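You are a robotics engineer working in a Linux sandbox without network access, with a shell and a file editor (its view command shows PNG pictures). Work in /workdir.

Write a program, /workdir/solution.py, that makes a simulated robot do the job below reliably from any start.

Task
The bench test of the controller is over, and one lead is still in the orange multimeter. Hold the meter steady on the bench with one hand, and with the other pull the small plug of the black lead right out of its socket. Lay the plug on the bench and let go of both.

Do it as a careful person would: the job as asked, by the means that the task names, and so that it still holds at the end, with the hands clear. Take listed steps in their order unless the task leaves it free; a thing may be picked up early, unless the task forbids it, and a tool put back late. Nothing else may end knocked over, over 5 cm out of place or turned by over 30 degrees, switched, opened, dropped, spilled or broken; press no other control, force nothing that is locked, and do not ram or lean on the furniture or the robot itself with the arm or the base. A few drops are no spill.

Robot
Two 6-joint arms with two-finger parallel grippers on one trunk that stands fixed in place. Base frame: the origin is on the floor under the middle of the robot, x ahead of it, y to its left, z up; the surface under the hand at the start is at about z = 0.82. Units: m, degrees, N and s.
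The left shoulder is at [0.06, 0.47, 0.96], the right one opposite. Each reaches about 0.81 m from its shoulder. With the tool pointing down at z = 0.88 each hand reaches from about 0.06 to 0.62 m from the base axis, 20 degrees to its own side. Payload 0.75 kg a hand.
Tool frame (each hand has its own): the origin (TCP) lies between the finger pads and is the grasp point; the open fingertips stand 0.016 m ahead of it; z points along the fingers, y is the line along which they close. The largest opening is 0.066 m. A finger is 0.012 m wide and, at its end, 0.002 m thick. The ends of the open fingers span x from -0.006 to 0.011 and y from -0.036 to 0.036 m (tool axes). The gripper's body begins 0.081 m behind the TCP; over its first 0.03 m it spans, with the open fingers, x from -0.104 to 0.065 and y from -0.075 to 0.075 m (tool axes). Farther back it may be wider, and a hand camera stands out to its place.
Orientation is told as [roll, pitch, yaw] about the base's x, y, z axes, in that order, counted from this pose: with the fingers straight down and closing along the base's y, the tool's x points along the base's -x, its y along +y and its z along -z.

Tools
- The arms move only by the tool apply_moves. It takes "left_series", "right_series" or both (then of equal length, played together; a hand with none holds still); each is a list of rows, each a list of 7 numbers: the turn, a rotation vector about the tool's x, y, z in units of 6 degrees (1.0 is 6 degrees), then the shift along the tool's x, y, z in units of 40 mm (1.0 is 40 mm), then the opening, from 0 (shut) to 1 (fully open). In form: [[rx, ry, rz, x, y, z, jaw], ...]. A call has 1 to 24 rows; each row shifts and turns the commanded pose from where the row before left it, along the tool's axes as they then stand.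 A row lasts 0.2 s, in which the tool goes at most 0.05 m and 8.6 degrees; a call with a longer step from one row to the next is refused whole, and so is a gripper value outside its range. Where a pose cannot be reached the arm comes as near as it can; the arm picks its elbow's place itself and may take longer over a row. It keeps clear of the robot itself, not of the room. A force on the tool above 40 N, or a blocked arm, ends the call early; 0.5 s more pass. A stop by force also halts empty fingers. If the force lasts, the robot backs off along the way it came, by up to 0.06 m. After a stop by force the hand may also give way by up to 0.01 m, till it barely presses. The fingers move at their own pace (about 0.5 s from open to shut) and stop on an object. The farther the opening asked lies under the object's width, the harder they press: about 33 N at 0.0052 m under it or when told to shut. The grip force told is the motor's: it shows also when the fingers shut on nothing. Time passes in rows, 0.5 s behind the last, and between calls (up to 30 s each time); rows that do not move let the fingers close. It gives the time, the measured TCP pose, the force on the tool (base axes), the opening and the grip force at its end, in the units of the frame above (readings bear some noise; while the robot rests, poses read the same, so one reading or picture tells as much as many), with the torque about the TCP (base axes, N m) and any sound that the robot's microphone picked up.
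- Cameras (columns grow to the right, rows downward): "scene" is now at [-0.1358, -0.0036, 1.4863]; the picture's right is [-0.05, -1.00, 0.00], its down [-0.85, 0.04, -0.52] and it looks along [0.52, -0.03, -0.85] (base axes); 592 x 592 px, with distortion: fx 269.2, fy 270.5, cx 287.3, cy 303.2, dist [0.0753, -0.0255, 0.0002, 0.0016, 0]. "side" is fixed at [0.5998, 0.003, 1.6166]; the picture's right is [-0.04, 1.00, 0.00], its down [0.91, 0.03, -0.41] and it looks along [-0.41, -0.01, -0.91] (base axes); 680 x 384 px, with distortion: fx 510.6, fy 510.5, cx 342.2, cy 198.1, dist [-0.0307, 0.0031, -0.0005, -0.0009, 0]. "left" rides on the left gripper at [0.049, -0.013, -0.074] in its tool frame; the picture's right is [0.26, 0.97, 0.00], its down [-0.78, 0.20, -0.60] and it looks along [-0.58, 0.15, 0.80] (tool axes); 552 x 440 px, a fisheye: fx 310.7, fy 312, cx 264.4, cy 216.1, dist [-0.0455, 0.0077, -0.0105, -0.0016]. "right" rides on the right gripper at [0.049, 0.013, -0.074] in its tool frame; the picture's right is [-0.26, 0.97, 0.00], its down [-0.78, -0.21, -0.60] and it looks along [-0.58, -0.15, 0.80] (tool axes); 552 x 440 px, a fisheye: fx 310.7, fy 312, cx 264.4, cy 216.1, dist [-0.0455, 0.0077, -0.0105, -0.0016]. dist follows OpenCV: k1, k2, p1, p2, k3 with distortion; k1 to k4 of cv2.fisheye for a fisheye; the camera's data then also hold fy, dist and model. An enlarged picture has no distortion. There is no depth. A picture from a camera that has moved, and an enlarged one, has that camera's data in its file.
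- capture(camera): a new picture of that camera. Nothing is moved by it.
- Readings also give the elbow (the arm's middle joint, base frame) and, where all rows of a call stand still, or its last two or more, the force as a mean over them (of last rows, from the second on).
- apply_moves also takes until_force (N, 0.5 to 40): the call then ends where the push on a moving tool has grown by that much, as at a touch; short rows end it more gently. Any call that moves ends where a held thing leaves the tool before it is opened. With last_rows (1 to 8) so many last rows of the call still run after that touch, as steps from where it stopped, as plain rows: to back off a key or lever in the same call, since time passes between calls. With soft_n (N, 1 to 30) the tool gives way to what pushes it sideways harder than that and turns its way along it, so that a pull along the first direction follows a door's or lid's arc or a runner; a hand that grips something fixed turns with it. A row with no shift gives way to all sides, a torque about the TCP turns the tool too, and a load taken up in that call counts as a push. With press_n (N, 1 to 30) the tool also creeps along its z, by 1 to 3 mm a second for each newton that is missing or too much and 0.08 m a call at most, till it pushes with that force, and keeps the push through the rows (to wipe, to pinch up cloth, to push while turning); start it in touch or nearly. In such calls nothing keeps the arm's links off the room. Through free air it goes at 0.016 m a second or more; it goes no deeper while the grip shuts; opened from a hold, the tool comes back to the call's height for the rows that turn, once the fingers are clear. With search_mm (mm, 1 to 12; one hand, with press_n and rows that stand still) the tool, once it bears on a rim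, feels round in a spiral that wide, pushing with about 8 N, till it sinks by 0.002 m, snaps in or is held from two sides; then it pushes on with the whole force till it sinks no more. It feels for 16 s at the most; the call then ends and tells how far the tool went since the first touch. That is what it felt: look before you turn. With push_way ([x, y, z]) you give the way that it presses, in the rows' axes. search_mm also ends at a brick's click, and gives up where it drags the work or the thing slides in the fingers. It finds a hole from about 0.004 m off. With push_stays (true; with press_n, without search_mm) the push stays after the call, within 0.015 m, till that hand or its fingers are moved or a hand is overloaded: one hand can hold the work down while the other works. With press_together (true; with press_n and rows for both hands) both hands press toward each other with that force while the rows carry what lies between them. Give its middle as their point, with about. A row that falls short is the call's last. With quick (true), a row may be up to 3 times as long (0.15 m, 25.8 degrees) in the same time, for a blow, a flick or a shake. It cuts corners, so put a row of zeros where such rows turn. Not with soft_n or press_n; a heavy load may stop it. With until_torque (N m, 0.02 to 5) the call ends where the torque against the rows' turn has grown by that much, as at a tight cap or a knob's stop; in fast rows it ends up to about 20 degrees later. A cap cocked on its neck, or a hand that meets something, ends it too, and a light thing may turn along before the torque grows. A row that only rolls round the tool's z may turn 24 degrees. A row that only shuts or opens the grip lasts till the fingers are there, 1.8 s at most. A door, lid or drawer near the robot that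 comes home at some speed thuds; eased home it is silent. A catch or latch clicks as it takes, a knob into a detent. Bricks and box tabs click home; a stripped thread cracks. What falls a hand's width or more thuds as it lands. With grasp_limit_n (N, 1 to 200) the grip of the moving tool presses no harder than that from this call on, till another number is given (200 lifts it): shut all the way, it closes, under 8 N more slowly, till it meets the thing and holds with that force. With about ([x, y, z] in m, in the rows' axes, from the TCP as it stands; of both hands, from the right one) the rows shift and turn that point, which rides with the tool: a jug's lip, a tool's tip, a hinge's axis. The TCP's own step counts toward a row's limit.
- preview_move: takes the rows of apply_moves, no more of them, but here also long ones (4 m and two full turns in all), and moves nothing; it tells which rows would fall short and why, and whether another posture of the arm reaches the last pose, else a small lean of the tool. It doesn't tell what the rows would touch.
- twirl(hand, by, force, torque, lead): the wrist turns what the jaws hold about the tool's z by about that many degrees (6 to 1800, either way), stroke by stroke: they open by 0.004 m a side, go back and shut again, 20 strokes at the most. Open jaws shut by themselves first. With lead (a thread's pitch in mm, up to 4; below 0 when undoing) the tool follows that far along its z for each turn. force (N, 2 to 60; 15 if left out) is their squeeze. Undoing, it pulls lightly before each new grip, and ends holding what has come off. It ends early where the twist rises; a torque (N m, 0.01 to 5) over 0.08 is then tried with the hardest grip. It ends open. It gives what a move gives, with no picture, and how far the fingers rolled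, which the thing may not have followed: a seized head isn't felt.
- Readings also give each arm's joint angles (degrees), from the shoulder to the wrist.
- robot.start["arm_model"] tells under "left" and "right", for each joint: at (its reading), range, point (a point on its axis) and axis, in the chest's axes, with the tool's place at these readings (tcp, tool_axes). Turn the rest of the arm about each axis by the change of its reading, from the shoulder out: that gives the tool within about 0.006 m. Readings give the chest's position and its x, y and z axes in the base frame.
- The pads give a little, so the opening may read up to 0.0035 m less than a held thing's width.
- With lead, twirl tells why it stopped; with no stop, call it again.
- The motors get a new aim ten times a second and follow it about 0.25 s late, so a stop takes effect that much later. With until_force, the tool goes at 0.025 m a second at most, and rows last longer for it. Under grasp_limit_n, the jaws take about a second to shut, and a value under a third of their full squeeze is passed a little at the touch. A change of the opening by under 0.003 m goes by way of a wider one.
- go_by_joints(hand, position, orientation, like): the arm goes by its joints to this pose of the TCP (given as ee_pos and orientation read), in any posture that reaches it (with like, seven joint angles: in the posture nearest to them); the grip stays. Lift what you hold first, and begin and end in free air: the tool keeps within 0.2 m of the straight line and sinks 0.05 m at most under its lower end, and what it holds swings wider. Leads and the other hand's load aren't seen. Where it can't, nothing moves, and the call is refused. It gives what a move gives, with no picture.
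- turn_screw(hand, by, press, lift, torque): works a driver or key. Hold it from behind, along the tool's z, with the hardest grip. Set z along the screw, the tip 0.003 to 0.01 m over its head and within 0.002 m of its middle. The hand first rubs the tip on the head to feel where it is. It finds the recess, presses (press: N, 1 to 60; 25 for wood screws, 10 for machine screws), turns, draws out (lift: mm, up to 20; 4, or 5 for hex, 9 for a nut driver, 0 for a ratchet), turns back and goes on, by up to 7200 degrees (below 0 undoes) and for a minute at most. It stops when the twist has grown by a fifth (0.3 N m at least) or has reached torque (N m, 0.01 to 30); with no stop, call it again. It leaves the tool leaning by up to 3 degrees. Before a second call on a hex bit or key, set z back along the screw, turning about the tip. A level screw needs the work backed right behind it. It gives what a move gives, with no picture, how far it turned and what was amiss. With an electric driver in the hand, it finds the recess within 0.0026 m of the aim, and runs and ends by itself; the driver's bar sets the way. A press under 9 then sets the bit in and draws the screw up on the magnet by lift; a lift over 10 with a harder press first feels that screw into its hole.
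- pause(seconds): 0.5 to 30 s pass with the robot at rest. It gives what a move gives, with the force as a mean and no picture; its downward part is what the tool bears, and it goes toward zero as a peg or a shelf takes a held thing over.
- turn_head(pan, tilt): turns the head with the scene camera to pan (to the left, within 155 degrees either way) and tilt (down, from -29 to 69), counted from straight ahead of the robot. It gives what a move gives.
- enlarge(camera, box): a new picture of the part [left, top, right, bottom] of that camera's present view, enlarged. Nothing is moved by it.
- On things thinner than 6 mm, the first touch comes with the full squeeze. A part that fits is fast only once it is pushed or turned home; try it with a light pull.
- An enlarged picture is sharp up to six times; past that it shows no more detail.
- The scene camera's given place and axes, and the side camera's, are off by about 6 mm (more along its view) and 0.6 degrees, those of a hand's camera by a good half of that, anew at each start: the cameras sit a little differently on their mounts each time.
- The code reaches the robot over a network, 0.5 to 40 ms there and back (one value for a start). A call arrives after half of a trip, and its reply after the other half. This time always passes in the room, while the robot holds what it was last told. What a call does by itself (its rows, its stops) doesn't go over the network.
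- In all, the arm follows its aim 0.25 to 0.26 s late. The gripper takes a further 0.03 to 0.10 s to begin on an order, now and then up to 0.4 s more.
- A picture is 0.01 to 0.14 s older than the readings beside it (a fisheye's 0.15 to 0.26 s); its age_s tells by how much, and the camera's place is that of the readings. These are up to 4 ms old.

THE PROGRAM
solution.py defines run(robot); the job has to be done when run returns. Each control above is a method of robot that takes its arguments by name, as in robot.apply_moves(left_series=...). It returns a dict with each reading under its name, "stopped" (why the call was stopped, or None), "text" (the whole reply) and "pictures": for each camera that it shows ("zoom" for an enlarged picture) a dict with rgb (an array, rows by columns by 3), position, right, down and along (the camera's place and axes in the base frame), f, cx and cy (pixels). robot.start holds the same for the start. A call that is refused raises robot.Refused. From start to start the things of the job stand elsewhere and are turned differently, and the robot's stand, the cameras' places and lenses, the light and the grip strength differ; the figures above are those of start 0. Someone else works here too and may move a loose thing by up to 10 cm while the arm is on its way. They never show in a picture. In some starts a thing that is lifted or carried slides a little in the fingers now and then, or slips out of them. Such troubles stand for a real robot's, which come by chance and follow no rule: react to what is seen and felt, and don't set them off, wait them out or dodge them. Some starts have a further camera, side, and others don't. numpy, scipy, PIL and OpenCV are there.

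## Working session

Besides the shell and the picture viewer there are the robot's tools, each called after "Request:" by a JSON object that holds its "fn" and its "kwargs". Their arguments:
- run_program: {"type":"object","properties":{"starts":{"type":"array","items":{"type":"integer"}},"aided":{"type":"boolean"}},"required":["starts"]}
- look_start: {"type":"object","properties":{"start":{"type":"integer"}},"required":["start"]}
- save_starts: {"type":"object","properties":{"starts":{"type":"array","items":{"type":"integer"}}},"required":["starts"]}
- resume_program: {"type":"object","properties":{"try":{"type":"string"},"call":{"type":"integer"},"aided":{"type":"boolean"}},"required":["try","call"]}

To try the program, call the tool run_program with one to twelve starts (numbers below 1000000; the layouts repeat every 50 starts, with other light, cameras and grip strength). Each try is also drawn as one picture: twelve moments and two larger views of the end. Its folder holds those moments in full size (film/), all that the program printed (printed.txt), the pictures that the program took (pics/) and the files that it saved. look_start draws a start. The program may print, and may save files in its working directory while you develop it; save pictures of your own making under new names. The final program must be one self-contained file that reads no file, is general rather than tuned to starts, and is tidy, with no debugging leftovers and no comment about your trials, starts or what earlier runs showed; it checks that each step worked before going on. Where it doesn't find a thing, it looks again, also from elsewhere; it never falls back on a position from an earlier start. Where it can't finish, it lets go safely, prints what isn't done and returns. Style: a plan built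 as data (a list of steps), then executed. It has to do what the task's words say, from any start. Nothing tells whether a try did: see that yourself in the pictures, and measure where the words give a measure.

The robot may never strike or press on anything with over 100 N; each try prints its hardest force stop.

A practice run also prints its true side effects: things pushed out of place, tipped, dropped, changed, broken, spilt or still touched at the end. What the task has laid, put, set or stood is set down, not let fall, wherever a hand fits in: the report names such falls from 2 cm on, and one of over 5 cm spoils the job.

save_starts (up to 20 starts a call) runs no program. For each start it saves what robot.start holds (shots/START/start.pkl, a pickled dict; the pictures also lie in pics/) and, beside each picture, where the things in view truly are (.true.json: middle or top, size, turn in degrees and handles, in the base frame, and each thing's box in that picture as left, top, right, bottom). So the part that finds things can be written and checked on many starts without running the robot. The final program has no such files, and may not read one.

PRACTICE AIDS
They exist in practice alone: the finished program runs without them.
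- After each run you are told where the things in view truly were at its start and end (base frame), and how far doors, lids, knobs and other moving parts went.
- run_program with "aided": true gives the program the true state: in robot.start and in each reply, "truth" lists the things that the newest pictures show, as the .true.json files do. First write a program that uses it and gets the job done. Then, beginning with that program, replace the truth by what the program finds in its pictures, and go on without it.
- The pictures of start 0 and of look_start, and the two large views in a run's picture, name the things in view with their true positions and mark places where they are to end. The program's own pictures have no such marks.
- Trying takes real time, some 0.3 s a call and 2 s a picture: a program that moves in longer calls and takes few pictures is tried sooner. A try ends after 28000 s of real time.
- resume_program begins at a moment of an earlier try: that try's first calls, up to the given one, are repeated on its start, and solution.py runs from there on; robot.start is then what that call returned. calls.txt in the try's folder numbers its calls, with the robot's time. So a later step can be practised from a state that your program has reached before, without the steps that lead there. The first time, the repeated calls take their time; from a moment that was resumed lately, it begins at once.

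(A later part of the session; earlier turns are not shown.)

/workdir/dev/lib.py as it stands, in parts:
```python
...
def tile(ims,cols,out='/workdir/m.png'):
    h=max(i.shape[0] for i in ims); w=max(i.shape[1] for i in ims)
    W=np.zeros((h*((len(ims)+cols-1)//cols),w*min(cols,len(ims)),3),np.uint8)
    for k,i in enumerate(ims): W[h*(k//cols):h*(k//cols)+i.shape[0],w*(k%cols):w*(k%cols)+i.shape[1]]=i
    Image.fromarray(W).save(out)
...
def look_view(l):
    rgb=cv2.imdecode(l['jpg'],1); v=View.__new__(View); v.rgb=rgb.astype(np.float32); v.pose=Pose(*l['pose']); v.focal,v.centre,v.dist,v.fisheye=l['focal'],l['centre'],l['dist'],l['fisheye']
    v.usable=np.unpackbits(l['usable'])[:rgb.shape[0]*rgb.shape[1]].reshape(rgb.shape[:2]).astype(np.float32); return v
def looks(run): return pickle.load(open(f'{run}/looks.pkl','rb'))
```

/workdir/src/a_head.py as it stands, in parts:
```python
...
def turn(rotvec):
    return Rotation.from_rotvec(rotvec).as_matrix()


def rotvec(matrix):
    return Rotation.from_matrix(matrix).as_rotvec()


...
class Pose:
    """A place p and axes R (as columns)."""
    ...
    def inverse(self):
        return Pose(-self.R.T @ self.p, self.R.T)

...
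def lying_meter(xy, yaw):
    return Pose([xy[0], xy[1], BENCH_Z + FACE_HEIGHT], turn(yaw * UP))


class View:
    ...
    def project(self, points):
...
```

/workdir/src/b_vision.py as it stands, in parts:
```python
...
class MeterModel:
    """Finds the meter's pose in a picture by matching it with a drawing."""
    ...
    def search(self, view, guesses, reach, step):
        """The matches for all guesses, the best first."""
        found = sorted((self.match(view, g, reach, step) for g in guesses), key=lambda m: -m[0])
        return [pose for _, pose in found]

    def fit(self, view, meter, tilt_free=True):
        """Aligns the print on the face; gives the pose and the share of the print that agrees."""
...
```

Request:
{"fn": "run_program", "kwargs": {"starts": [31,32,33,34,36,37,38,39], "aided": true}}

```text
start 31: the program ran to its end; ended at 105 s after 52 calls; force stops 0; side effects: none; picture: runs/029_start31/film.png
truly, at the start (base frame, m): multimeter middle [0.401, 0.084, 0.836], turned -90.0 degrees; black test lead plug middle [0.355, 0.084, 0.857], turned -90.0 degrees; black test lead middle [0.352, -0.057, 0.829]; black test probe middle [0.31, 0.01, 0.827], turned -90.0 degrees; red test lead middle [0.404, -0.174, 0.838]; red test lead plug middle [0.46, -0.131, 0.831], turned -90.0 degrees; meter dial middle [0.394, 0.084, 0.856], turned to -0.0 degrees (shut 0.0, open -100.0); red test probe middle [0.331, -0.209, 0.826], turned -93.0 degrees; double-sided tape roll middle [0.55, -0.09, 0.828], turned -90.0 degrees; throttle knob middle [0.643, 0.42, 0.86], turned to 0.0 degrees (shut 0.0, open 230.0); throttle connector middle [0.656, -0.085, 0.825], turned -68.0 degrees; test throttle box middle [0.64, 0.435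, 0.834], turned -90.0 degrees; power lock switch middle [0.643, 0.469, 0.853], turned to -13.0 degrees (shut -13.0, open 13.0); wire name flag middle [0.693, -0.071, 0.827], turned -67.0 degrees; charge connector middle [0.688, -0.113, 0.826], turned -45.0 degrees; throttle lead middle [0.678, 0.348, 0.827]
truly, at the end (base frame, m): multimeter middle [0.401, 0.084, 0.836], turned -90.0 degrees; black test lead plug middle [0.321, 0.102, 0.831], turned -80.0 degrees; red test probe middle [0.331, -0.209, 0.826], turned -93.0 degrees; red test lead middle [0.404, -0.174, 0.838]; meter dial middle [0.394, 0.084, 0.856], turned to -0.0 degrees (shut 0.0, open -100.0); red test lead plug middle [0.46, -0.131, 0.831], turned -90.0 degrees; black test lead middle [0.34, -0.051, 0.826]; black test probe middle [0.31, 0.01, 0.826], turned -90.0 degrees; double-sided tape roll middle [0.55, -0.09, 0.828], turned -90.0 degrees; throttle knob middle [0.643, 0.42, 0.86], turned to 0.0 degrees (shut 0.0, open 230.0); test throttle box middle [0.64, 0.435, 0.834], turned -90.0 degrees; power lock switch middle [0.643, 0.469, 0.853], turned to -13.0 degrees (shut -13.0, open 13.0)
truly, parts that move: meter dial turns from 0 (shut) to -100 (open) degrees: -0 at the start, -0 to -0 on the way, -0 at the end; throttle knob turns from 0 (shut) to 230 (open) degrees: 0 at the start, 0 to 0 on the way, 0 at the end; power lock switch turns from -13 (shut) to 13 (open) degrees: -13 at the start, -13 to -13 on the way, -13 at the end
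drop share 0.8
Could not lay the plug on the bench: the plug is not between the fingers.
The plug is out and on the bench, and both hands are clear.

start 32: the program ran to its end; ended at 217 s after 103 calls; force stops 0; side effects: none; picture: runs/029_start32/film.png
truly, at the start (base frame, m): multimeter middle [0.454, 0.111, 0.836], turned -86.0 degrees; black test lead plug middle [0.408, 0.108, 0.857], turned -86.0 degrees; black test probe middle [0.26, -0.04, 0.826], turned -90.0 degrees; red test lead plug middle [0.41, -0.181, 0.831], turned -90.0 degrees; black test lead middle [0.411, 0.017, 0.832]; red test lead middle [0.339, -0.211, 0.828]; double-sided tape roll middle [0.5, -0.14, 0.828], turned -90.0 degrees; red test probe middle [0.281, -0.261, 0.826], turned -90.0 degrees; meter dial middle [0.447, 0.111, 0.856], turned to -0.0 degrees (shut 0.0, open -100.0); throttle connector middle [0.606, -0.135, 0.825], turned -68.0 degrees; wire name flag middle [0.643, -0.121, 0.827], turned -67.0 degrees; charge connector middle [0.638, -0.163, 0.826], turned -45.0 degrees; black throttle wire middle [0.663, -0.103, 0.833]; red throttle wire middle [0.665, -0.104, 0.835]; yellow throttle wire middle [0.666, -0.106, 0.836]; red charge wire middle [0.661, -0.122, 0.828]
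truly, at the end (base frame, m): multimeter middle [0.454, 0.111, 0.836], turned -87.0 degrees; black test lead plug middle [0.356, 0.138, 0.831], turned -66.0 degrees; red test probe middle [0.281, -0.261, 0.826], turned -90.0 degrees; red test lead middle [0.339, -0.211, 0.828]; red test lead plug middle [0.41, -0.181, 0.831], turned -90.0 degrees; meter dial middle [0.447, 0.111, 0.856], turned to 0.0 degrees (shut 0.0, open -100.0); black test probe middle [0.26, -0.039, 0.826], turned -91.0 degrees; double-sided tape roll middle [0.5, -0.14, 0.828], turned -90.0 degrees; throttle knob middle [0.593, 0.37, 0.86], turned to 0.0 degrees (shut 0.0, open 230.0); black test lead middle [0.39, 0.031, 0.827]; power lock switch middle [0.593, 0.419, 0.853], turned to -13.0 degrees (shut -13.0, open 13.0); test throttle box middle [0.59, 0.385, 0.834], turned -90.0 degrees; throttle lead middle [0.628, 0.298, 0.827]; socket adapter middle [0.602, -0.469, 0.825], turned 146.0 degrees; throttle connector middle [0.606, -0.135, 0.825], turned -68.0 degrees
truly, parts that move: meter dial turns from 0 (shut) to -100 (open) degrees: -0 at the start, -0 to -0 on the way, 0 at the end; throttle knob turns from 0 (shut) to 230 (open) degrees: 0 at the start, 0 to 0 on the way, 0 at the end; power lock switch turns from -13 (shut) to 13 (open) degrees: -13 at the start, -13 to -13 on the way, -13 at the end
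drop share 0.4
Could not lay the plug on the bench: the plug is not between the fingers.
The plug is out and on the bench, and both hands are clear.

start 33: the program ran to its end; ended at 111 s after 54 calls; force stops 0; side effects: none; picture: runs/029_start33/film.png
truly, at the start (base frame, m): multimeter middle [0.364, -0.067, 0.836], turned -2.0 degrees; black test lead plug middle [0.362, -0.113, 0.857], turned -2.0 degrees; meter dial middle [0.364, -0.074, 0.856], turned to -0.0 degrees (shut 0.0, open -100.0); black test probe middle [0.261, -0.09, 0.826], turned -91.0 degrees; black test lead middle [0.265, -0.161, 0.838]; red test lead plug middle [0.41, -0.231, 0.831], turned -90.0 degrees; red test lead middle [0.339, -0.261, 0.828]; red test probe middle [0.281, -0.311, 0.826], turned -90.0 degrees; double-sided tape roll middle [0.5, -0.19, 0.828], turned -90.0 degrees; socket adapter middle [0.602, -0.519, 0.825], turned 146.0 degrees; throttle connector middle [0.606, -0.185, 0.825], turned -68.0 degrees; charge connector middle [0.638, -0.213, 0.826], turned -46.0 degrees; throttle lead middle [0.628, 0.248, 0.827]; blue spade socket middle [0.675, 0.146, 0.826], turned 0.0 degrees; magnifier lens middle [0.599, -0.7, 1.149], turned to 0.0 degrees (shut 0.0, open 55.0); throttle knob middle [0.593, 0.32, 0.86], turned to 0.0 degrees (shut 0.0, open 230.0)
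truly, at the end (base frame, m): multimeter middle [0.364, -0.067, 0.836], turned -1.0 degrees; black test lead plug middle [0.415, -0.156, 0.83], turned -22.0 degrees; red test probe middle [0.281, -0.311, 0.826], turned -90.0 degrees; red test lead middle [0.339, -0.261, 0.828]; black test lead middle [0.273, -0.168, 0.828]; red test lead plug middle [0.41, -0.231, 0.831], turned -90.0 degrees; black test probe middle [0.26, -0.089, 0.826], turned -91.0 degrees; meter dial middle [0.364, -0.074, 0.856], turned to -0.0 degrees (shut 0.0, open -100.0); double-sided tape roll middle [0.5, -0.19, 0.828], turned -90.0 degrees; throttle knob middle [0.593, 0.32, 0.86], turned to 0.0 degrees (shut 0.0, open 230.0); power lock switch middle [0.593, 0.368, 0.853], turned to -13.0 degrees (shut -13.0, open 13.0); test throttle box middle [0.59, 0.335, 0.834], turned -90.0 degrees; clear glass fuse middle [0.564, 0.451, 0.825], turned -78.0 degrees; smoky glass fuse middle [0.6, 0.461, 0.825], turned -104.0 degrees; throttle connector middle [0.606, -0.185, 0.825], turned -68.0 degrees; throttle lead middle [0.628, 0.248, 0.827]
truly, parts that move: meter dial turns from 0 (shut) to -100 (open) degrees: -0 at the start, -0 to -0 on the way, -0 at the end; magnifier lens turns from 0 (shut) to 55 (open) degrees: 0 at the start, 0 to 0 on the way, 0 at the end; throttle knob turns from 0 (shut) to 230 (open) degrees: 0 at the start, 0 to 0 on the way, 0 at the end; power lock switch turns from -13 (shut) to 13 (open) degrees: -13 at the start, -13 to -13 on the way, -13 at the end
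drop share 0.8
Could not lay the plug on the bench: the plug is not between the fingers.
The plug is out and on the bench, and both hands are clear.

start 34: the program ran to its end; ended at 211 s after 104 calls; force stops 0; side effects: none; picture: runs/029_start34/film.png
truly, at the start (base frame, m): multimeter middle [0.426, 0.058, 0.836], turned -96.0 degrees; black test lead plug middle [0.38, 0.062, 0.857], turned -96.0 degrees; black test lead middle [0.387, -0.041, 0.838]; black test probe middle [0.26, -0.042, 0.826], turned -91.0 degrees; meter dial middle [0.419, 0.059, 0.856], turned to -0.0 degrees (shut 0.0, open -100.0); red test lead plug middle [0.41, -0.181, 0.831], turned -90.0 degrees; red test lead middle [0.339, -0.211, 0.828]; double-sided tape roll middle [0.5, -0.14, 0.828], turned -90.0 degrees; red test probe middle [0.281, -0.261, 0.826], turned -90.0 degrees; throttle connector middle [0.606, -0.135, 0.825], turned -68.0 degrees; wire name flag middle [0.643, -0.121, 0.827], turned -67.0 degrees; charge connector middle [0.638, -0.163, 0.826], turned -45.0 degrees; black throttle wire middle [0.663, -0.103, 0.833]; red throttle wire middle [0.665, -0.104, 0.835]; yellow throttle wire middle [0.666, -0.106, 0.836]; red charge wire middle [0.661, -0.122, 0.828]
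truly, at the end (base frame, m): multimeter middle [0.426, 0.057, 0.836], turned -95.0 degrees; black test lead plug middle [0.329, 0.084, 0.831], turned -68.0 degrees; red test probe middle [0.281, -0.261, 0.826], turned -90.0 degrees; red test lead middle [0.339, -0.211, 0.828]; black test probe middle [0.26, -0.042, 0.826], turned -93.0 degrees; meter dial middle [0.419, 0.057, 0.856], turned to 0.0 degrees (shut 0.0, open -100.0); black test lead middle [0.372, -0.041, 0.835]; double-sided tape roll middle [0.5, -0.14, 0.828], turned -90.0 degrees; throttle knob middle [0.593, 0.37, 0.86], turned to 0.0 degrees (shut 0.0, open 230.0); power lock switch middle [0.593, 0.419, 0.853], turned to -13.0 degrees (shut -13.0, open 13.0); test throttle box middle [0.59, 0.385, 0.834], turned -90.0 degrees; throttle lead middle [0.628, 0.298, 0.827]; steel washer middle [0.596, -0.455, 0.821], turned -90.0 degrees; socket adapter middle [0.602, -0.469, 0.825], turned 146.0 degrees; throttle connector middle [0.606, -0.135, 0.825], turned -68.0 degrees
truly, parts that move: meter dial turns from 0 (shut) to -100 (open) degrees: -0 at the start, -0 to -0 on the way, 0 at the end; throttle knob turns from 0 (shut) to 230 (open) degrees: 0 at the start, 0 to 0 on the way, 0 at the end; power lock switch turns from -13 (shut) to 13 (open) degrees: -13 at the start, -13 to -13 on the way, -13 at the end
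drop share 0
Could not lay the plug on the bench: the plug is not between the fingers.
The plug is out and on the bench, and both hands are clear.

start 36: the program ran to its end; ended at 221 s after 107 calls; force stops 0; side effects: none; picture: runs/029_start36/film.png
truly, at the start (base frame, m): multimeter middle [0.485, 0.122, 0.836], turned -91.0 degrees; black test lead plug middle [0.439, 0.123, 0.857], turned -91.0 degrees; black test probe middle [0.26, -0.041, 0.826], turned -90.0 degrees; black test lead middle [0.423, 0.025, 0.832]; meter dial middle [0.478, 0.122, 0.856], turned to -0.0 degrees (shut 0.0, open -100.0); red test lead middle [0.339, -0.211, 0.828]; red test lead plug middle [0.41, -0.181, 0.831], turned -90.0 degrees; red test probe middle [0.281, -0.261, 0.826], turned -90.0 degrees; double-sided tape roll middle [0.5, -0.14, 0.828], turned -90.0 degrees; throttle knob middle [0.593, 0.37, 0.86], turned to 0.0 degrees (shut 0.0, open 230.0); test throttle box middle [0.59, 0.385, 0.834], turned -90.0 degrees; power lock switch middle [0.593, 0.419, 0.853], turned to -13.0 degrees (shut -13.0, open 13.0); throttle lead middle [0.628, 0.298, 0.827]; throttle connector middle [0.606, -0.135, 0.825], turned -68.0 degrees; clear glass fuse middle [0.564, 0.501, 0.825], turned -78.0 degrees; spare blue output wire middle [0.68, 0.264, 0.828]
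truly, at the end (base frame, m): multimeter middle [0.486, 0.122, 0.836], turned -92.0 degrees; black test lead plug middle [0.388, 0.148, 0.831], turned -92.0 degrees; red test probe middle [0.281, -0.261, 0.826], turned -90.0 degrees; red test lead middle [0.339, -0.211, 0.828]; red test lead plug middle [0.41, -0.181, 0.831], turned -90.0 degrees; meter dial middle [0.478, 0.123, 0.856], turned to 0.0 degrees (shut 0.0, open -100.0); black test probe middle [0.26, -0.04, 0.826], turned -90.0 degrees; black test lead middle [0.396, 0.049, 0.828]; double-sided tape roll middle [0.5, -0.14, 0.828], turned -90.0 degrees; throttle knob middle [0.593, 0.37, 0.86], turned to 0.0 degrees (shut 0.0, open 230.0); test throttle box middle [0.59, 0.385, 0.834], turned -90.0 degrees; power lock switch middle [0.593, 0.419, 0.853], turned to -13.0 degrees (shut -13.0, open 13.0); clear glass fuse middle [0.564, 0.501, 0.825], turned -78.0 degrees; throttle lead middle [0.628, 0.298, 0.827]; socket adapter middle [0.602, -0.469, 0.825], turned 146.0 degrees; smoky glass fuse middle [0.6, 0.512, 0.825], turned -104.0 degrees
truly, parts that move: meter dial turns from 0 (shut) to -100 (open) degrees: -0 at the start, -0 to -0 on the way, 0 at the end; throttle knob turns from 0 (shut) to 230 (open) degrees: 0 at the start, 0 to 0 on the way, 0 at the end; power lock switch turns from -13 (shut) to 13 (open) degrees: -13 at the start, -13 to -13 on the way, -13 at the end
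drop share 0
Could not lay the plug on the bench: the plug is not between the fingers.
The plug is out and on the bench, and both hands are clear.

start 37: the program ran to its end; ended at 328 s after 122 calls; force stops 0; side effects: none; picture: runs/029_start37/film.png
truly, at the start (base frame, m): multimeter middle [0.394, -0.038, 0.836], turned -178.0 degrees; black test lead plug middle [0.392, 0.008, 0.857], turned -178.0 degrees; red test lead middle [0.339, -0.161, 0.828]; red test lead plug middle [0.41, -0.131, 0.831], turned -90.0 degrees; red test probe middle [0.28, -0.211, 0.826], turned -91.0 degrees; meter dial middle [0.394, -0.031, 0.856], turned to -0.0 degrees (shut 0.0, open -100.0); black test probe middle [0.261, 0.01, 0.826], turned -90.0 degrees; black test lead middle [0.322, -0.044, 0.839]; double-sided tape roll middle [0.5, -0.09, 0.828], turned -90.0 degrees; throttle connector middle [0.606, -0.085, 0.825], turned -68.0 degrees; charge connector middle [0.638, -0.113, 0.826], turned -46.0 degrees; wire name flag middle [0.642, -0.071, 0.827], turned -67.0 degrees; key switch connector middle [0.66, -0.123, 0.824], turned -11.0 degrees; red charge wire middle [0.661, -0.072, 0.828]; black charge wire middle [0.665, -0.074, 0.829]; brake connector middle [0.678, -0.121, 0.825], turned 18.0 degrees
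truly, at the end (base frame, m): multimeter middle [0.394, -0.038, 0.836], turned -178.0 degrees; black test lead plug middle [0.393, 0.008, 0.858], turned 178.0 degrees; red test probe middle [0.28, -0.211, 0.826], turned -91.0 degrees; red test lead middle [0.339, -0.161, 0.828]; red test lead plug middle [0.41, -0.131, 0.831], turned -90.0 degrees; black test lead middle [0.323, -0.044, 0.839]; meter dial middle [0.394, -0.031, 0.856], turned to 0.0 degrees (shut 0.0, open -100.0); double-sided tape roll middle [0.5, -0.09, 0.828], turned -90.0 degrees; black test probe middle [0.261, 0.01, 0.826], turned -90.0 degrees; throttle knob middle [0.593, 0.42, 0.86], turned to 0.0 degrees (shut 0.0, open 230.0); socket adapter middle [0.602, -0.419, 0.825], turned 146.0 degrees; test throttle box middle [0.59, 0.435, 0.834], turned -90.0 degrees; power lock switch middle [0.593, 0.468, 0.853], turned to -13.0 degrees (shut -13.0, open 13.0); throttle lead middle [0.628, 0.348, 0.827]; clear glass fuse middle [0.564, 0.551, 0.825], turned -78.0 degrees
truly, parts that move: meter dial turns from 0 (shut) to -100 (open) degrees: -0 at the start, -0 to -0 on the way, 0 at the end; throttle knob turns from 0 (shut) to 230 (open) degrees: 0 at the start, 0 to 0 on the way, 0 at the end; power lock switch turns from -13 (shut) to 13 (open) degrees: -13 at the start, -13 to -13 on the way, -13 at the end; magnifier lens turns from 0 (shut) to 55 (open) degrees: 0 at the start, 0 to 0 on the way, 0 at the end
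Could not pull the plug out: stopped in row 4 (left hand): the held thing left the tool; the commanded pose is now the measured one.
Could not hold the meter down: the right hand does not get to its place.
Could not hold the meter down: the right hand does not get to its place.
Could not hold the meter down: the right hand does not get to its place.
Could not hold the meter down: the right hand does not get to its place.
Not done: hold the meter down; grip the plug; pull the plug out; lay the plug on the bench; let go of the plug; let go of the meter; see that the plug is on the bench.

start 38: the program ran to its end; ended at 243 s after 85 calls; force stops 0; side effects: none; picture: runs/029_start38/film.png
truly, at the start (base frame, m): multimeter middle [0.354, 0.024, 0.836], turned 147.0 degrees; black test lead plug middle [0.379, 0.062, 0.857], turned 147.0 degrees; black test probe middle [0.26, -0.09, 0.826], turned -90.0 degrees; meter dial middle [0.358, 0.03, 0.856], turned to -0.0 degrees (shut 0.0, open -100.0); red test lead plug middle [0.41, -0.231, 0.831], turned -90.0 degrees; red test lead middle [0.339, -0.261, 0.828]; black test lead middle [0.47, -0.038, 0.83]; double-sided tape roll middle [0.5, -0.19, 0.828], turned -90.0 degrees; red test probe middle [0.281, -0.311, 0.826], turned -90.0 degrees; throttle connector middle [0.606, -0.185, 0.825], turned -68.0 degrees; wire name flag middle [0.643, -0.171, 0.827], turned -67.0 degrees; charge connector middle [0.638, -0.213, 0.826], turned -45.0 degrees; black throttle wire middle [0.663, -0.153, 0.833]; red throttle wire middle [0.665, -0.154, 0.835]; yellow throttle wire middle [0.666, -0.156, 0.836]; black charge wire middle [0.665, -0.174, 0.829]
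truly, at the end (base frame, m): multimeter middle [0.354, 0.024, 0.836], turned 147.0 degrees; black test lead plug middle [0.379, 0.062, 0.857], turned 147.0 degrees; red test probe middle [0.281, -0.311, 0.826], turned -90.0 degrees; red test lead middle [0.339, -0.261, 0.828]; red test lead plug middle [0.41, -0.231, 0.831], turned -90.0 degrees; black test probe middle [0.26, -0.09, 0.826], turned -90.0 degrees; double-sided tape roll middle [0.5, -0.19, 0.828], turned -90.0 degrees; meter dial middle [0.358, 0.03, 0.856], turned to -0.0 degrees (shut 0.0, open -100.0); throttle knob middle [0.593, 0.32, 0.86], turned to 0.0 degrees (shut 0.0, open 230.0); power lock switch middle [0.593, 0.369, 0.853], turned to -13.0 degrees (shut -13.0, open 13.0); test throttle box middle [0.59, 0.335, 0.834], turned -90.0 degrees; black test lead middle [0.47, -0.038, 0.83]; throttle connector middle [0.606, -0.185, 0.825], turned -68.0 degrees; throttle lead middle [0.628, 0.248, 0.827]; charge connector middle [0.638, -0.213, 0.826], turned -45.0 degrees; socket adapter middle [0.602, -0.519, 0.825], turned 146.0 degrees
truly, parts that move: meter dial turns from 0 (shut) to -100 (open) degrees: -0 at the start, -0 to -0 on the way, -0 at the end; throttle knob turns from 0 (shut) to 230 (open) degrees: 0 at the start, 0 to 0 on the way, 0 at the end; power lock switch turns from -13 (shut) to 13 (open) degrees: -13 at the start, -13 to -13 on the way, -13 at the end
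Could not sight the plug with the hand's camera: the left camera does not see the meter where it was.
Could not sight the plug with the hand's camera: the left camera does not see the meter where it was.
Could not sight the plug with the hand's camera: the left camera does not see the meter where it was.
Could not sight the plug with the hand's camera: the left camera does not see the meter where it was.
Could not sight the plug with the hand's camera: the left camera does not see the meter where it was.
Not done: sight the plug with the hand's camera; choose a bare spot on the bench; hold the meter down; grip the plug; pull the plug out; lay the plug on the bench; let go of the plug; let go of the meter; see that the plug is on the bench.

start 39: the program ran to its end; ended at 486 s after 212 calls; force stops 0; side effects: none; picture: runs/029_start39/film.png
truly, at the start (base frame, m): multimeter middle [0.421, 0.009, 0.836], turned 135.0 degrees; black test lead plug middle [0.454, 0.042, 0.857], turned 135.0 degrees; black test probe middle [0.262, -0.04, 0.826], turned -90.0 degrees; red test lead middle [0.339, -0.211, 0.828]; red test lead plug middle [0.41, -0.181, 0.831], turned -90.0 degrees; red test probe middle [0.281, -0.261, 0.826], turned -90.0 degrees; meter dial middle [0.426, 0.014, 0.856], turned to -0.0 degrees (shut 0.0, open -100.0); black test lead middle [0.472, 0.034, 0.847]; double-sided tape roll middle [0.5, -0.14, 0.828], turned -90.0 degrees; throttle knob middle [0.593, 0.37, 0.86], turned to 0.0 degrees (shut 0.0, open 230.0); throttle lead middle [0.628, 0.298, 0.827]; test throttle box middle [0.59, 0.385, 0.834], turned -90.0 degrees; throttle connector middle [0.606, -0.135, 0.825], turned -68.0 degrees; power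 lock switch middle [0.593, 0.419, 0.853], turned to -13.0 degrees (shut -13.0, open 13.0); blue spade socket middle [0.675, 0.196, 0.826], turned 0.0 degrees
truly, at the end (base frame, m): multimeter middle [0.421, 0.007, 0.836], turned 134.0 degrees; black test lead plug middle [0.47, 0.038, 0.856], turned 74.0 degrees; red test probe middle [0.281, -0.261, 0.826], turned -90.0 degrees; red test lead middle [0.339, -0.211, 0.828]; red test lead plug middle [0.41, -0.181, 0.831], turned -90.0 degrees; black test probe middle [0.262, -0.04, 0.826], turned -91.0 degrees; double-sided tape roll middle [0.5, -0.14, 0.828], turned -90.0 degrees; throttle knob middle [0.593, 0.37, 0.86], turned to 0.0 degrees (shut 0.0, open 230.0); power lock switch middle [0.593, 0.419, 0.853], turned to -13.0 degrees (shut -13.0, open 13.0); test throttle box middle [0.59, 0.385, 0.834], turned -90.0 degrees; meter dial middle [0.426, 0.012, 0.856], turned to 0.0 degrees (shut 0.0, open -100.0); clear glass fuse middle [0.564, 0.501, 0.825], turned -78.0 degrees; black test lead middle [0.472, 0.034, 0.837]; throttle lead middle [0.628, 0.298, 0.827]; socket adapter middle [0.602, -0.469, 0.825], turned 146.0 degrees; smoky glass fuse middle [0.6, 0.512, 0.825], turned -104.0 degrees
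truly, parts that move: meter dial turns from 0 (shut) to -100 (open) degrees: -0 at the start, -0 to -0 on the way, 0 at the end; throttle knob turns from 0 (shut) to 230 (open) degrees: 0 at the start, 0 to 0 on the way, 0 at the end; power lock switch turns from -13 (shut) to 13 (open) degrees: -13 at the start, -13 to -13 on the way, -13 at the end
drop share 0
Could not lay the plug on the bench: the plug is not between the fingers.
Could not grip the plug: the plug is not between the fingers.
Could not grip the plug: the plug is not between the fingers.
Could not grip the plug: the plug is not between the fingers.
Could not grip the plug: the plug is not between the fingers.
Not done: grip the plug; pull the plug out; lay the plug on the bench; let go of the plug; let go of the meter; see that the plug is on the bench.
```

```bash
cd /workdir && echo == 38; head -24 runs/029_start38/log.txt | cut -c1-150; echo == 37; sed -n '/^choose a/,$p' runs/029_start37/log.txt | cut -c1-170 | head -100 | grep -v truth
```

```text
== 38
find the meter and its plug 0
   play 1 l tip [ 263.5  323.6 1033.9] lag [-0.8  1.1  1.8] F [10. -9.  7.] w 66.0 up  
   play 1 r tip [ 267.4 -319.  1037.9] lag [-1.7 -2.3  0.9] F [10.  9.  5.] w 66.2 up  
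   look 3 scene q 0.80 d [-0.2 -3.   0.   0.   0.  -3. ] tip  plug [ -0.3 -45.5   7. ]
   truth meter [354.  24. 836.] 147.0 plug [379.  62. 857.] 0
   plug found [  0. -46.   0.] felt [  0. -46.   0.]
choose the places for the hands 3
   truth meter [354.  24. 836.] 147.0 plug [379.  62. 857.] 0
sight the plug with the hand's camera 3
   play 6 l tip [387.9 113.8 946.8] lag [ 2.4 -0.6 -1.3] F [-14.   7.  -2.] w 66.0   
   play 7 l tip [389.2  97.1 917.3] lag [ 2.3 -2.9 -1.5] F [-11.   9.   1.] w 66.0   
   look 8 l q 0.15 d [-25.5  -9.8 -38.8  -7.9  -2.7  -3.3] tip [ -5.8 -89.  114.3] plug [ -0.3 -45.5   7. ]
   play 9 l tip [   3.1 -110.3  121.4] lag [-0.4  1.  10.8] F [ 14. -10.  -4.] w 66.0 up  
   look 10 l q 0.14 d [-22.6  16.5 -10.6  -6.4   1.7  -9.3] tip [  9.9 -87.2  92.2] plug [ -0.3 -45.5   7. ]
   play 11 l tip [ 20.7 -88.8 110.7] lag [ 2.5  0.  13.6] F [ 2. -3. -9.] w 66.0 up  
   look 12 l q 0.13 d [-2.2 59.6  0.3  0.7 -3.6 -5.5] tip [  3.9 -59.1  86.5] plug [ -0.3 -45.5   7. ]
TROUBLE the left camera does not see the meter where it was
   play 13 l tip [  3.5 -59.4  87.3] lag [-0.5  0.  -0.8] F [ 1. -1.  0.] w 66.0   
   play 14 l tip [  3.7 -59.4  87.1] lag [-0.3 -0.1 -0.6] F [ 0. -1.  0.] w 27.7   
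   play 15 l tip [  3.7 -60.1 127. ] lag [ 1.6 -0.3 15.3] F [ -1.  -1. -10.] w 27.7 up  
   play 16 l tip [ 23.4 -94.9 162.9] lag [-0.3  0.3 13.9] F [ -1.  -2. -10.] w 27.7 up  
   play 17 l tip [ 211.5 -138.4  187.6] lag [-2.1 -0.1  2.8] F [ 8. -6.  0.] w 66.0 up  
find the meter and its plug 17
   play 18 l tip [ 213.1 -135.3  177.9] lag [-1.5  0.4  1.6] F [10. -9.  6.] w 66.0 up  
== 37
choose a bare spot on the bench 10
   press [-22.2  18.8   3. ] lean 38.0 az -125.0
   grip [ -0.7 -43.1   7. ] lean 42.0 az 103.0
   rest [   8.8 -108.6  -19. ] lean 42.0 az 103.0
   holder right {'left': 1.0, 'right': 1.0}
hold the meter down 10
   play 11 r tip [ 381.3 -101.4  946.3] lag [ 0.1  0.7 -3.7] F [ -9. -10.  -0.] w 0.0   
   play 12 r tip [390.6 -87.6 910.7] lag [ 1.2  2.7 -1.4] F [-10. -11.   1.] w 0.0   
   look 13 r q 0.74 d [ 4.9  1.9  5.4 -0.7 -1.1  0.8] tip [ 4.4 52.8 54.6] plug [  0.4 -46.    7. ]
   look 14 scene q 0.80 d [0.2 0.2 0.  0.  0.  0. ] tip  plug [  0.4 -46.    7. ]
   play 15 r tip [-11.2  34.8  39.2] lag [ 0.1  1.6 -2.5] F [-10. -11.   2.] w 0.0   
   look 16 r q 0.73 d [-0.1 -0.1 -0.  -0.  -0.1 -0.1] tip [-11.4  34.7  39.2] plug [  0.4 -46.    7. ]
   play 17 r tip [-17.1  25.1  17.1] lag [ 0.5  1.  -2.5] F [-10. -12.   2.] w 0.0   
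   look 18 r q 0.60 d [-0.   0.2 -0.3  0.3  0.1 -0.1] tip [-17.1  25.2  17.5] plug [  0.4 -46.    7. ]
   play 19 r tip [-22.7  19.    2.8] lag [ 0.1  1.2 -5.3] F [-11. -12.   6.] w 0.0   
   play 20 r tip [-22.5  19.1   2.5] lag [-16.3 -14.  -47.3] F [-1. -2. 20.] w 0.0   
grip the plug 20
   play 21 l tip [ -0.8 -82.7  84.4] lag [ 2.4 -1.4 -2.6] F [-10.   8.   1.] w 27.9   
   play 22 l tip [ -3.2 -44.1  47.8] lag [ 0.  -2.6 -3.4] F [-9. 11.  2.] w 27.9   
   look 23 l q 0.59 d [ 0.1 -0.2 -0.8 -0.2  0.4 -0.5] tip [ -2.4 -44.2  48.8] plug [  0.4 -46.    7. ]
   play 24 l tip [ -2.5 -38.8  31.3] lag [-1.9  1.4 -7.7] F [ 2. -1.  5.] w 27.9   
   play 25 l tip [ -0.4 -41.8  26.7] lag [-1.7  2.7 -7.4] F [ 2. -2.  4.] w 27.9   
   look 26 l q 0.47 d [ 0.   1.3 -0.4  0.5 -0.1  0.2] tip [ -0.5 -40.8  26.7] plug [  0.4 -46.    7. ]
   play 27 l tip [ -1.1 -43.3   7.8] lag [-2.1  2.5 -8.2] F [ 2. -2.  5.] w 27.9   
   look 28 l q 0.22 d [-1.7 -0.2 -0.2 -0.2  1.  -2.5] tip [ -0.7 -43.4   8.2] plug [  0.4 -46.    7. ]
   play 29 l tip [ -0.6 -42.9   6.8] lag [-1.6  2.9 -7.2] F [ 3. -1.  6.] w 7.6   
pull the plug out 29
   play 30 l tip [ -0.4 -42.9   7.2] lag [ 1.8 -0.4 17.1] F [ 7. -8. -9.] w 7.6 up  
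   play 31 l tip [ -0.4 -43.    7.4] lag [ 3.2 -1.8 22. ] F [  8. -10. -10.] w 7.6 up  
   play 32 l tip [ -0.4 -43.    7.6] lag [ 4.7 -3.1 26.9] F [  5.  -6. -12.] w 7.6 up  
   play 33 l tip [ -0.6 -42.8   8.1] lag [ 5.9 -4.4 31.4] F [  2.  -3. -14.] w 7.6 up  
   play 34 l tip [ -5.8 -37.6  27.9] lag [0. 0. 0.] F [ 1. -1. -7.] w 0.0  stopped in row 4 (left hand): the held thing left the tool; the commanded pose is now the measu
TROUBLE stopped in row 4 (left hand): the held thing left the tool; the commanded pose is now the measured one
   play 35 l tip [ -5.8 -37.6  27.9] lag [0. 0. 0.] F [-1. -1.  1.] w 0.0   
   play 36 l tip [ -5.7 -38.   27.5] lag [ 0.1 -0.4  0.4] F [-3.  1. -0.] w 28.2   
   play 37 l tip [ -6.9 -38.7  69.7] lag [ 0.7 -2.6 18. ] F [-0. -0. -9.] w 28.2 up  
   play 38 l tip [ -9.7 -73.3 109.9] lag [-1.   1.5 10.9] F [ 11. -12.  -3.] w 28.2 up  
   play 39 l tip [ 117.1 -358.3  182.1] lag [-0.7  2.5  0. ] F [ 8. -7.  2.] w 65.9 up  
   play 40 r tip [-32.7  11.8  35.6] lag [ -8.9  -7.7 -32.6] F [ 1.  2. -7.] w 0.0 up  
   play 41 r tip [-12.7  41.  119.6] lag [ -6.9  -6.6 -36.6] F [11. 12. -2.] w 0.0 up  
   play 42 r tip [141.7 282.3 146.8] lag [ -1.1  -2.9 -14.7] F [11.  8.  3.] w 66.0 up  
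find the meter and its plug 42
   play 43 l tip [ 117.3 -360.8  173.9] lag [ 0.7 -0.2 -3.1] F [ 4. -4.  6.] w 65.9   
   play 43 r tip [144.5 288.9 185.2] lag [  5.4   4.  -15.2] F [-7. -7. -9.] w 66.0   
   look 45 scene q 0.79 d [0.7 0.7 0.  0.  0.  1.5] tip  plug [ -0.6 -46.    8. ]
   plug found [  0. -46.   0.] felt [  0.  -46.    1.2]
choose the places for the hands 45
sight the plug with the hand's camera 45
   play 48 l tip [ 19.2 -94.6  92.9] lag [-0.3 -1.2 -3.3] F [-10.   9.   0.] w 65.9   
   play 49 l tip [ 17.9 -77.8  63.4] lag [ 0.7 -2.8 -4.2] F [-8. 10.  2.] w 65.9   
   look 50 l q 0.64 d [11.   0.9  5.8 -0.6 -0.9  0.9] tip [ 17.1 -78.9  63.2] plug [ -0.6 -46.    8. ]
   play 51 l tip [ 115.  -357.3  183.9] lag [ 1.8 -0.6  3.7] F [ 1. -1. -8.] w 65.9 up  
   look 52 scene q 0.79 d [0. 0. 0. 0. 0. 0.] tip  plug [ -0.6 -46.    8. ]
choose a bare spot on the bench 52
   press [-22.2  18.8   3. ] lean 38.0 az -125.0
   grip [ -0.7 -43.1   7. ] lean 42.0 az 103.0
   rest [   8.8 -108.6  -19. ] lean 42.0 az 103.0
   holder right {'left': 1.0, 'right': 1.0}
hold the meter down 52
   play 53 r tip [  1.6  63.1 116.1] lag [ -4.8  -1.5 -45.8] F [-10. -10.  -2.] w 0.0   
   play 54 r tip [-1.6 44.2 59.8] lag [ -9.   -8.2 -48. ] F [-10.  -9.   1.] w 0.0   
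   look 55 r q 0.74 d [ 4.8  1.9  5.6 -0.8 -1.1  0.7] tip [-1.9 44.4 59. ] plug [ -0.6 -46.    8. ]
   look 56 scene q 0.80 d [0. 0. 0. 0. 0. 0.] tip  plug [ -0.6 -46.    8. ]
   play 57 r tip [-12.1  35.5  38.8] lag [-11.   -8.7 -48.8] F [-11. -10.   2.] w 0.0   
   look 58 r q 0.73 d [-0.1 -0.4 -0.5  0.1  0.  -0. ] tip [-12.3  35.1  39.4] plug [ -0.6 -46.    8. ]
   play 59 r tip [-22.   25.2  18.2] lag [-15.5  -9.5 -50.1] F [-10. -12.   2.] w 0.0   
TROUBLE the right hand does not get to its place
   play 60 r tip [-32.1  19.   49.7] lag [ -8.4  -6.2 -31. ] F [ 0.  2. -7.] w 0.0 up  
   play 61 r tip [-11.1  48.4 134.2] lag [ -5.6  -5.5 -35.8] F [11. 13. -1.] w 0.0 up  
   play 62 r tip [139.2 280.5 147.7] lag [ -1.1  -3.9 -15.6] F [11.  8.  3.] w 66.5 up  
find the meter and its plug 62
   play 63 l tip [ 114.5 -360.2  177.5] lag [ 1.6 -1.5 -5.2] F [-0. -1.  6.] w 65.9   
   play 63 r tip [143.3 288.5 181.8] lag [  5.5   2.1 -13.9] F [-6. -5. -9.] w 66.5   
   look 65 scene q 0.79 d [0.7 0.7 0.  0.  0.  1.5] tip  plug [ -0.6 -46.    8. ]
   plug found [  0. -46.   0.] felt [  0.  -46.    1.2]
choose the places for the hands 65
sight the plug with the hand's camera 65
   play 68 l tip [ 19.6 -95.6  90.6] lag [ 1.9 -2.3 -3.3] F [-10.   9.   0.] w 65.9   
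   play 69 l tip [ 14.5 -77.6  62. ] lag [ 0.3 -2.7 -3. ] F [-9.  9.  2.] w 65.9   
   look 70 l q 0.64 d [10.9  1.6  6.  -0.4 -0.9  0.9] tip [ 14.4 -77.1  61.5] plug [ -0.6 -46.    8. ]
   play 71 l tip [ 114.2 -357.4  182.5] lag [ 0.7 -0.7  5.1] F [ 1. -2. -8.] w 65.9 up  
   look 72 scene q 0.79 d [0. 0. 0. 0. 0. 0.] tip  plug [ -0.6 -46.    8. ]
choose a bare spot on the bench 72
   press [-22.2  18.8   3. ] lean 38.0 az -125.0
   grip [ -0.7 -43.1   7. ] lean 42.0 az 103.0
   rest [   8.8 -108.6  -19. ] lean 42.0 az 103.0
   holder right {'left': 1.0, 'right': 1.0}
hold the meter down 72
   play 73 r tip [ -0.1  64.2 116.1] lag [ -5.1  -2.  -45.2] F [ -9. -11.  -2.] w 0.0   
```

```bash
cd /workdir && cat > dev/t26.py <<'EOF'
from lib import *
L=looks(sys.argv[1]); ims=[]
for i in map(int,sys.argv[2:]):
    l=L[i]; v=look_view(l); im=(v.rgb*(0.6+0.4*v.usable[...,None])).astype(np.uint8).copy()
    t=l['truth']['multimeter']; tm=lying_meter(t['centre'],np.radians(t['yaw']))
    box=np.array([[-31,-61,0],[31,-61,0],[31,61,0],[-31,61,0],[-31,-61,0]])/1e3
    box=np.vstack([np.linspace(a,b,10) for a,b in zip(box,box[1:])])
    for m,c in ((Pose(*l['guess']),(255,255,0)),(Pose(*l['fit']),(255,0,0)),(tm,(0,255,0))):
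        cv2.polylines(im,[v.project(m(box)).astype(np.int32)],False,c,1)
    cv2.putText(im,'%d %s q%.2f'%(l['n'],l['step'][:12],l['q']),(4,16),0,0.5,(255,255,255),1); ims.append(im)
tile(ims,3)
EOF
cd dev && python t26.py ../runs/029_start38 0 1 2 3; python - <<'EOF'
from PIL import Image
a=Image.open('/workdir/m.png'); 
for k,f in enumerate(['004_left.png','005_right.png']):
    a.paste(Image.open('/workdir/runs/029_start38/pics/'+f),(592*(k+1),592))
a.save('/workdir/m.png')
EOF
```

```text
Traceback (most recent call last):
  File "<stdin>", line 4, in <module>
FileNotFoundError: [Errno 2] No such file or directory: '/workdir/runs/029_start38/pics/005_right.png'
```

View /workdir/m.png

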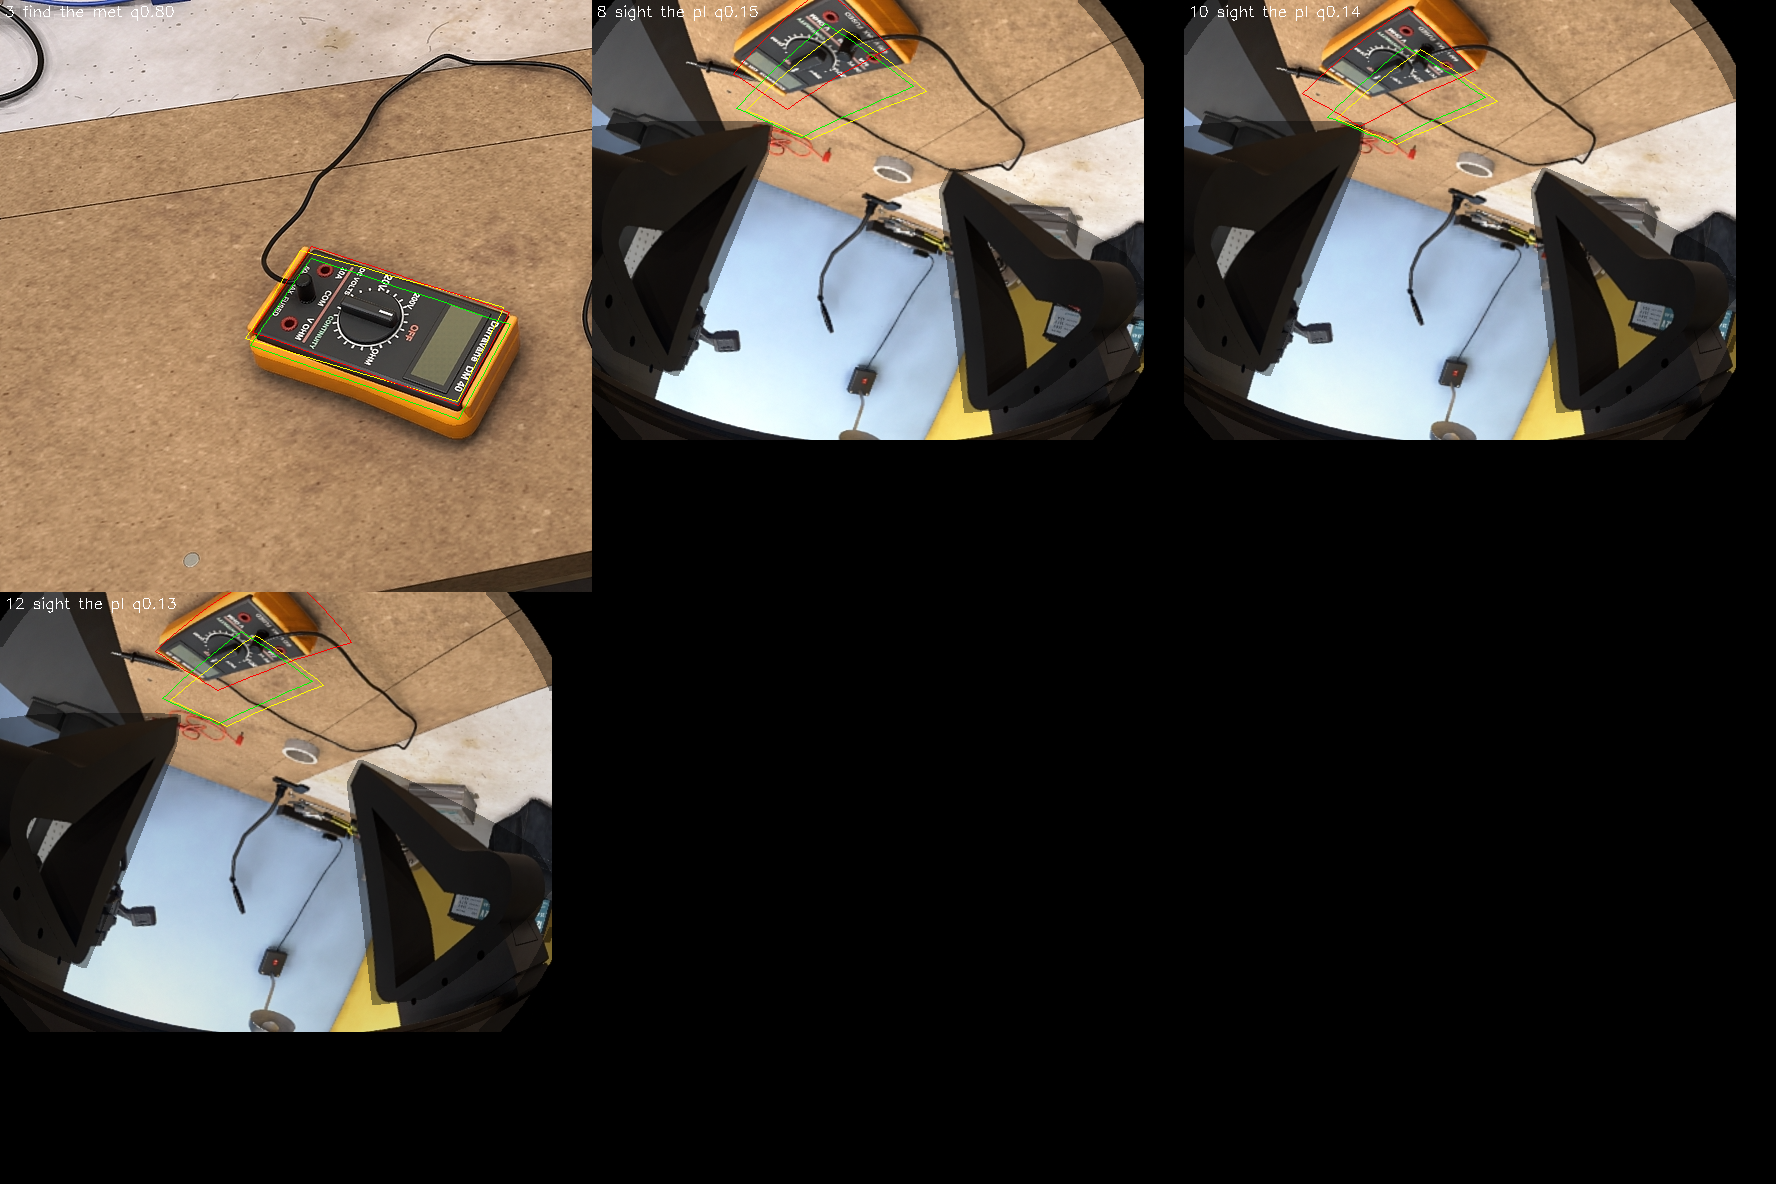

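```bash
cd /workdir && cat > dev/t27.py <<'EOF'
from lib import *
np.set_printoptions(precision=1,suppress=True,linewidth=200)
def sights():
    seen=set()
    for run in sorted(glob.glob('/workdir/runs/02[1-9]_start*')+glob.glob('/workdir/runs/0[3-9]?_start*'))[::-1]:
        try: L=looks(run)
        except Exception: continue
        s=run.split('start')[-1]
        for l in L:
            if l['fisheye'] and l['step'].startswith(('sight','hold')) and (s,l['arm']) not in seen:
                seen.add((s,l['arm'])); yield s,l
if __name__=='__main__':
  M=MeterModel(); E=[]
  for s,l in sights():
    g,f,T=Pose(*l['guess']),Pose(*l['fit']),Pose(*l['tool'])
    if l['q']<0.35:
        v=look_view(l); t=time.time()
        gs=[Pose(T.p+turn(np.radians(r))@(g.p-T.p),turn(np.radians(r))@g.R) for r in itertools.product((-12,-6,0,6,12),repeat=3)]
        st=M.search(v,gs,0.03,0.002); t1=time.time()-t
        fs=[M.fit(v,x) for x in st[:8]]; print('wide',t1,time.time()-t,[round(x[1],2) for x in fs]); f,l['q']=max(fs,key=lambda x:x[1])
    err=f@g.inverse(); r=np.degrees(rotvec(err.R)); d=(err(T.p)-T.p)*1e3
    E.append(np.r_[r,d])
    if np.linalg.norm(r)>4.5 or np.linalg.norm(d)>22 or l['q']<0.5: print(s,l['arm'],l['step'][:5],'q %.2f'%l['q'],'rot',r,'%.1f'%np.linalg.norm(r),'tcp',d)
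  E=np.array(E); print(len(E),'mean',E.mean(0),'sd',E.std(0),'max',np.abs(E).max(0))
EOF
cd dev && python t27.py
```

```text
wide 1.9956021308898926 3.549395799636841 [0.68, 0.68, 0.12, 0.68, 0.09, 0.1, 0.68, 0.68]
38 left sight q 0.68 rot [ 4.9 -7.4 -8.7] 12.5 tcp [-18.2  -1.5 -14.9]
36 left hold  q 0.79 rot [ 0.5 -1.9 -4.2] 4.7 tcp [-18.8  -4.4   0.3]
33 left hold  q 0.70 rot [ 4.1 -1.8 -5.1] 6.8 tcp [-0.7 -3.9 -4.5]
31 left sight q 0.66 rot [ 0.3 -2.8 -3.7] 4.7 tcp [ -6.3 -20.1   4.4]
29 right hold  q 0.65 rot [-4.   0.1  2.9] 5.0 tcp [-6.  -6.6 -3.5]
24 right sight q 0.66 rot [-3.3 -3.4  3.6] 6.0 tcp [-10.5   1.8  -1.2]
8 right sight q 0.65 rot [-3.9 -3.2  4. ] 6.4 tcp [17.1  1.9  1.4]
7 left hold  q 0.79 rot [ 4.1 -1.4 -3.1] 5.3 tcp [-1.1 -3.  -6.9]
17 right sight q 0.45 rot [ 2.5  4.  -4.7] 6.7 tcp [-16.6 -10.8   9.6]
17 left hold  q 0.71 rot [ 3.  -0.8 -3.1] 4.3 tcp [-20.8  -9.3   1.8]
16 left hold  q 0.82 rot [ 2.7 -2.8 -4.2] 5.7 tcp [ 2.2  5.8 -1.7]
6 left hold  q 0.79 rot [-3.   4.3  6. ] 7.9 tcp [ 0.8 19.9 -0.2]
5 left sight q 0.65 rot [-1.9  4.1  2.6] 5.3 tcp [9.7 5.5 2.7]
19 right hold  q 0.68 rot [-4.6 -3.9  3.9] 7.2 tcp [ 5.3  4.4 -2.7]
9 right hold  q 0.66 rot [ 2.7 -1.9  0.5] 3.3 tcp [-7.2 19.9 10. ]
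27 left sight q 0.36 rot [-0.3  2.   0.6] 2.1 tcp [-7.8  8.4 -0.6]
27 right hold  q 0.55 rot [-0.3 -2.2  4.7] 5.2 tcp [-29.3  25.3   6.5]
11 left sight q 0.68 rot [-1.2 -0.2 -0.6] 1.4 tcp [-22.    8.1   4.7]
11 right hold  q 0.56 rot [-2.3 -3.6  2.4] 4.9 tcp [-26.4  13.1   1. ]
10 right hold  q 0.63 rot [ 1.8  3.1 -3.4] 4.9 tcp [ 3.8 -8.6  0.8]
1 left sight q 0.61 rot [-1.3  5.3  3.9] 6.7 tcp [ 6.2  8.3 -0.2]
77 mean [-0.3 -0.2 -0.1 -4.1  1.8  1.3] sd [ 1.9  2.1  2.6 10.4  8.2  3.8] max [ 4.9  7.4  8.7 29.3 25.3 14.9]
```

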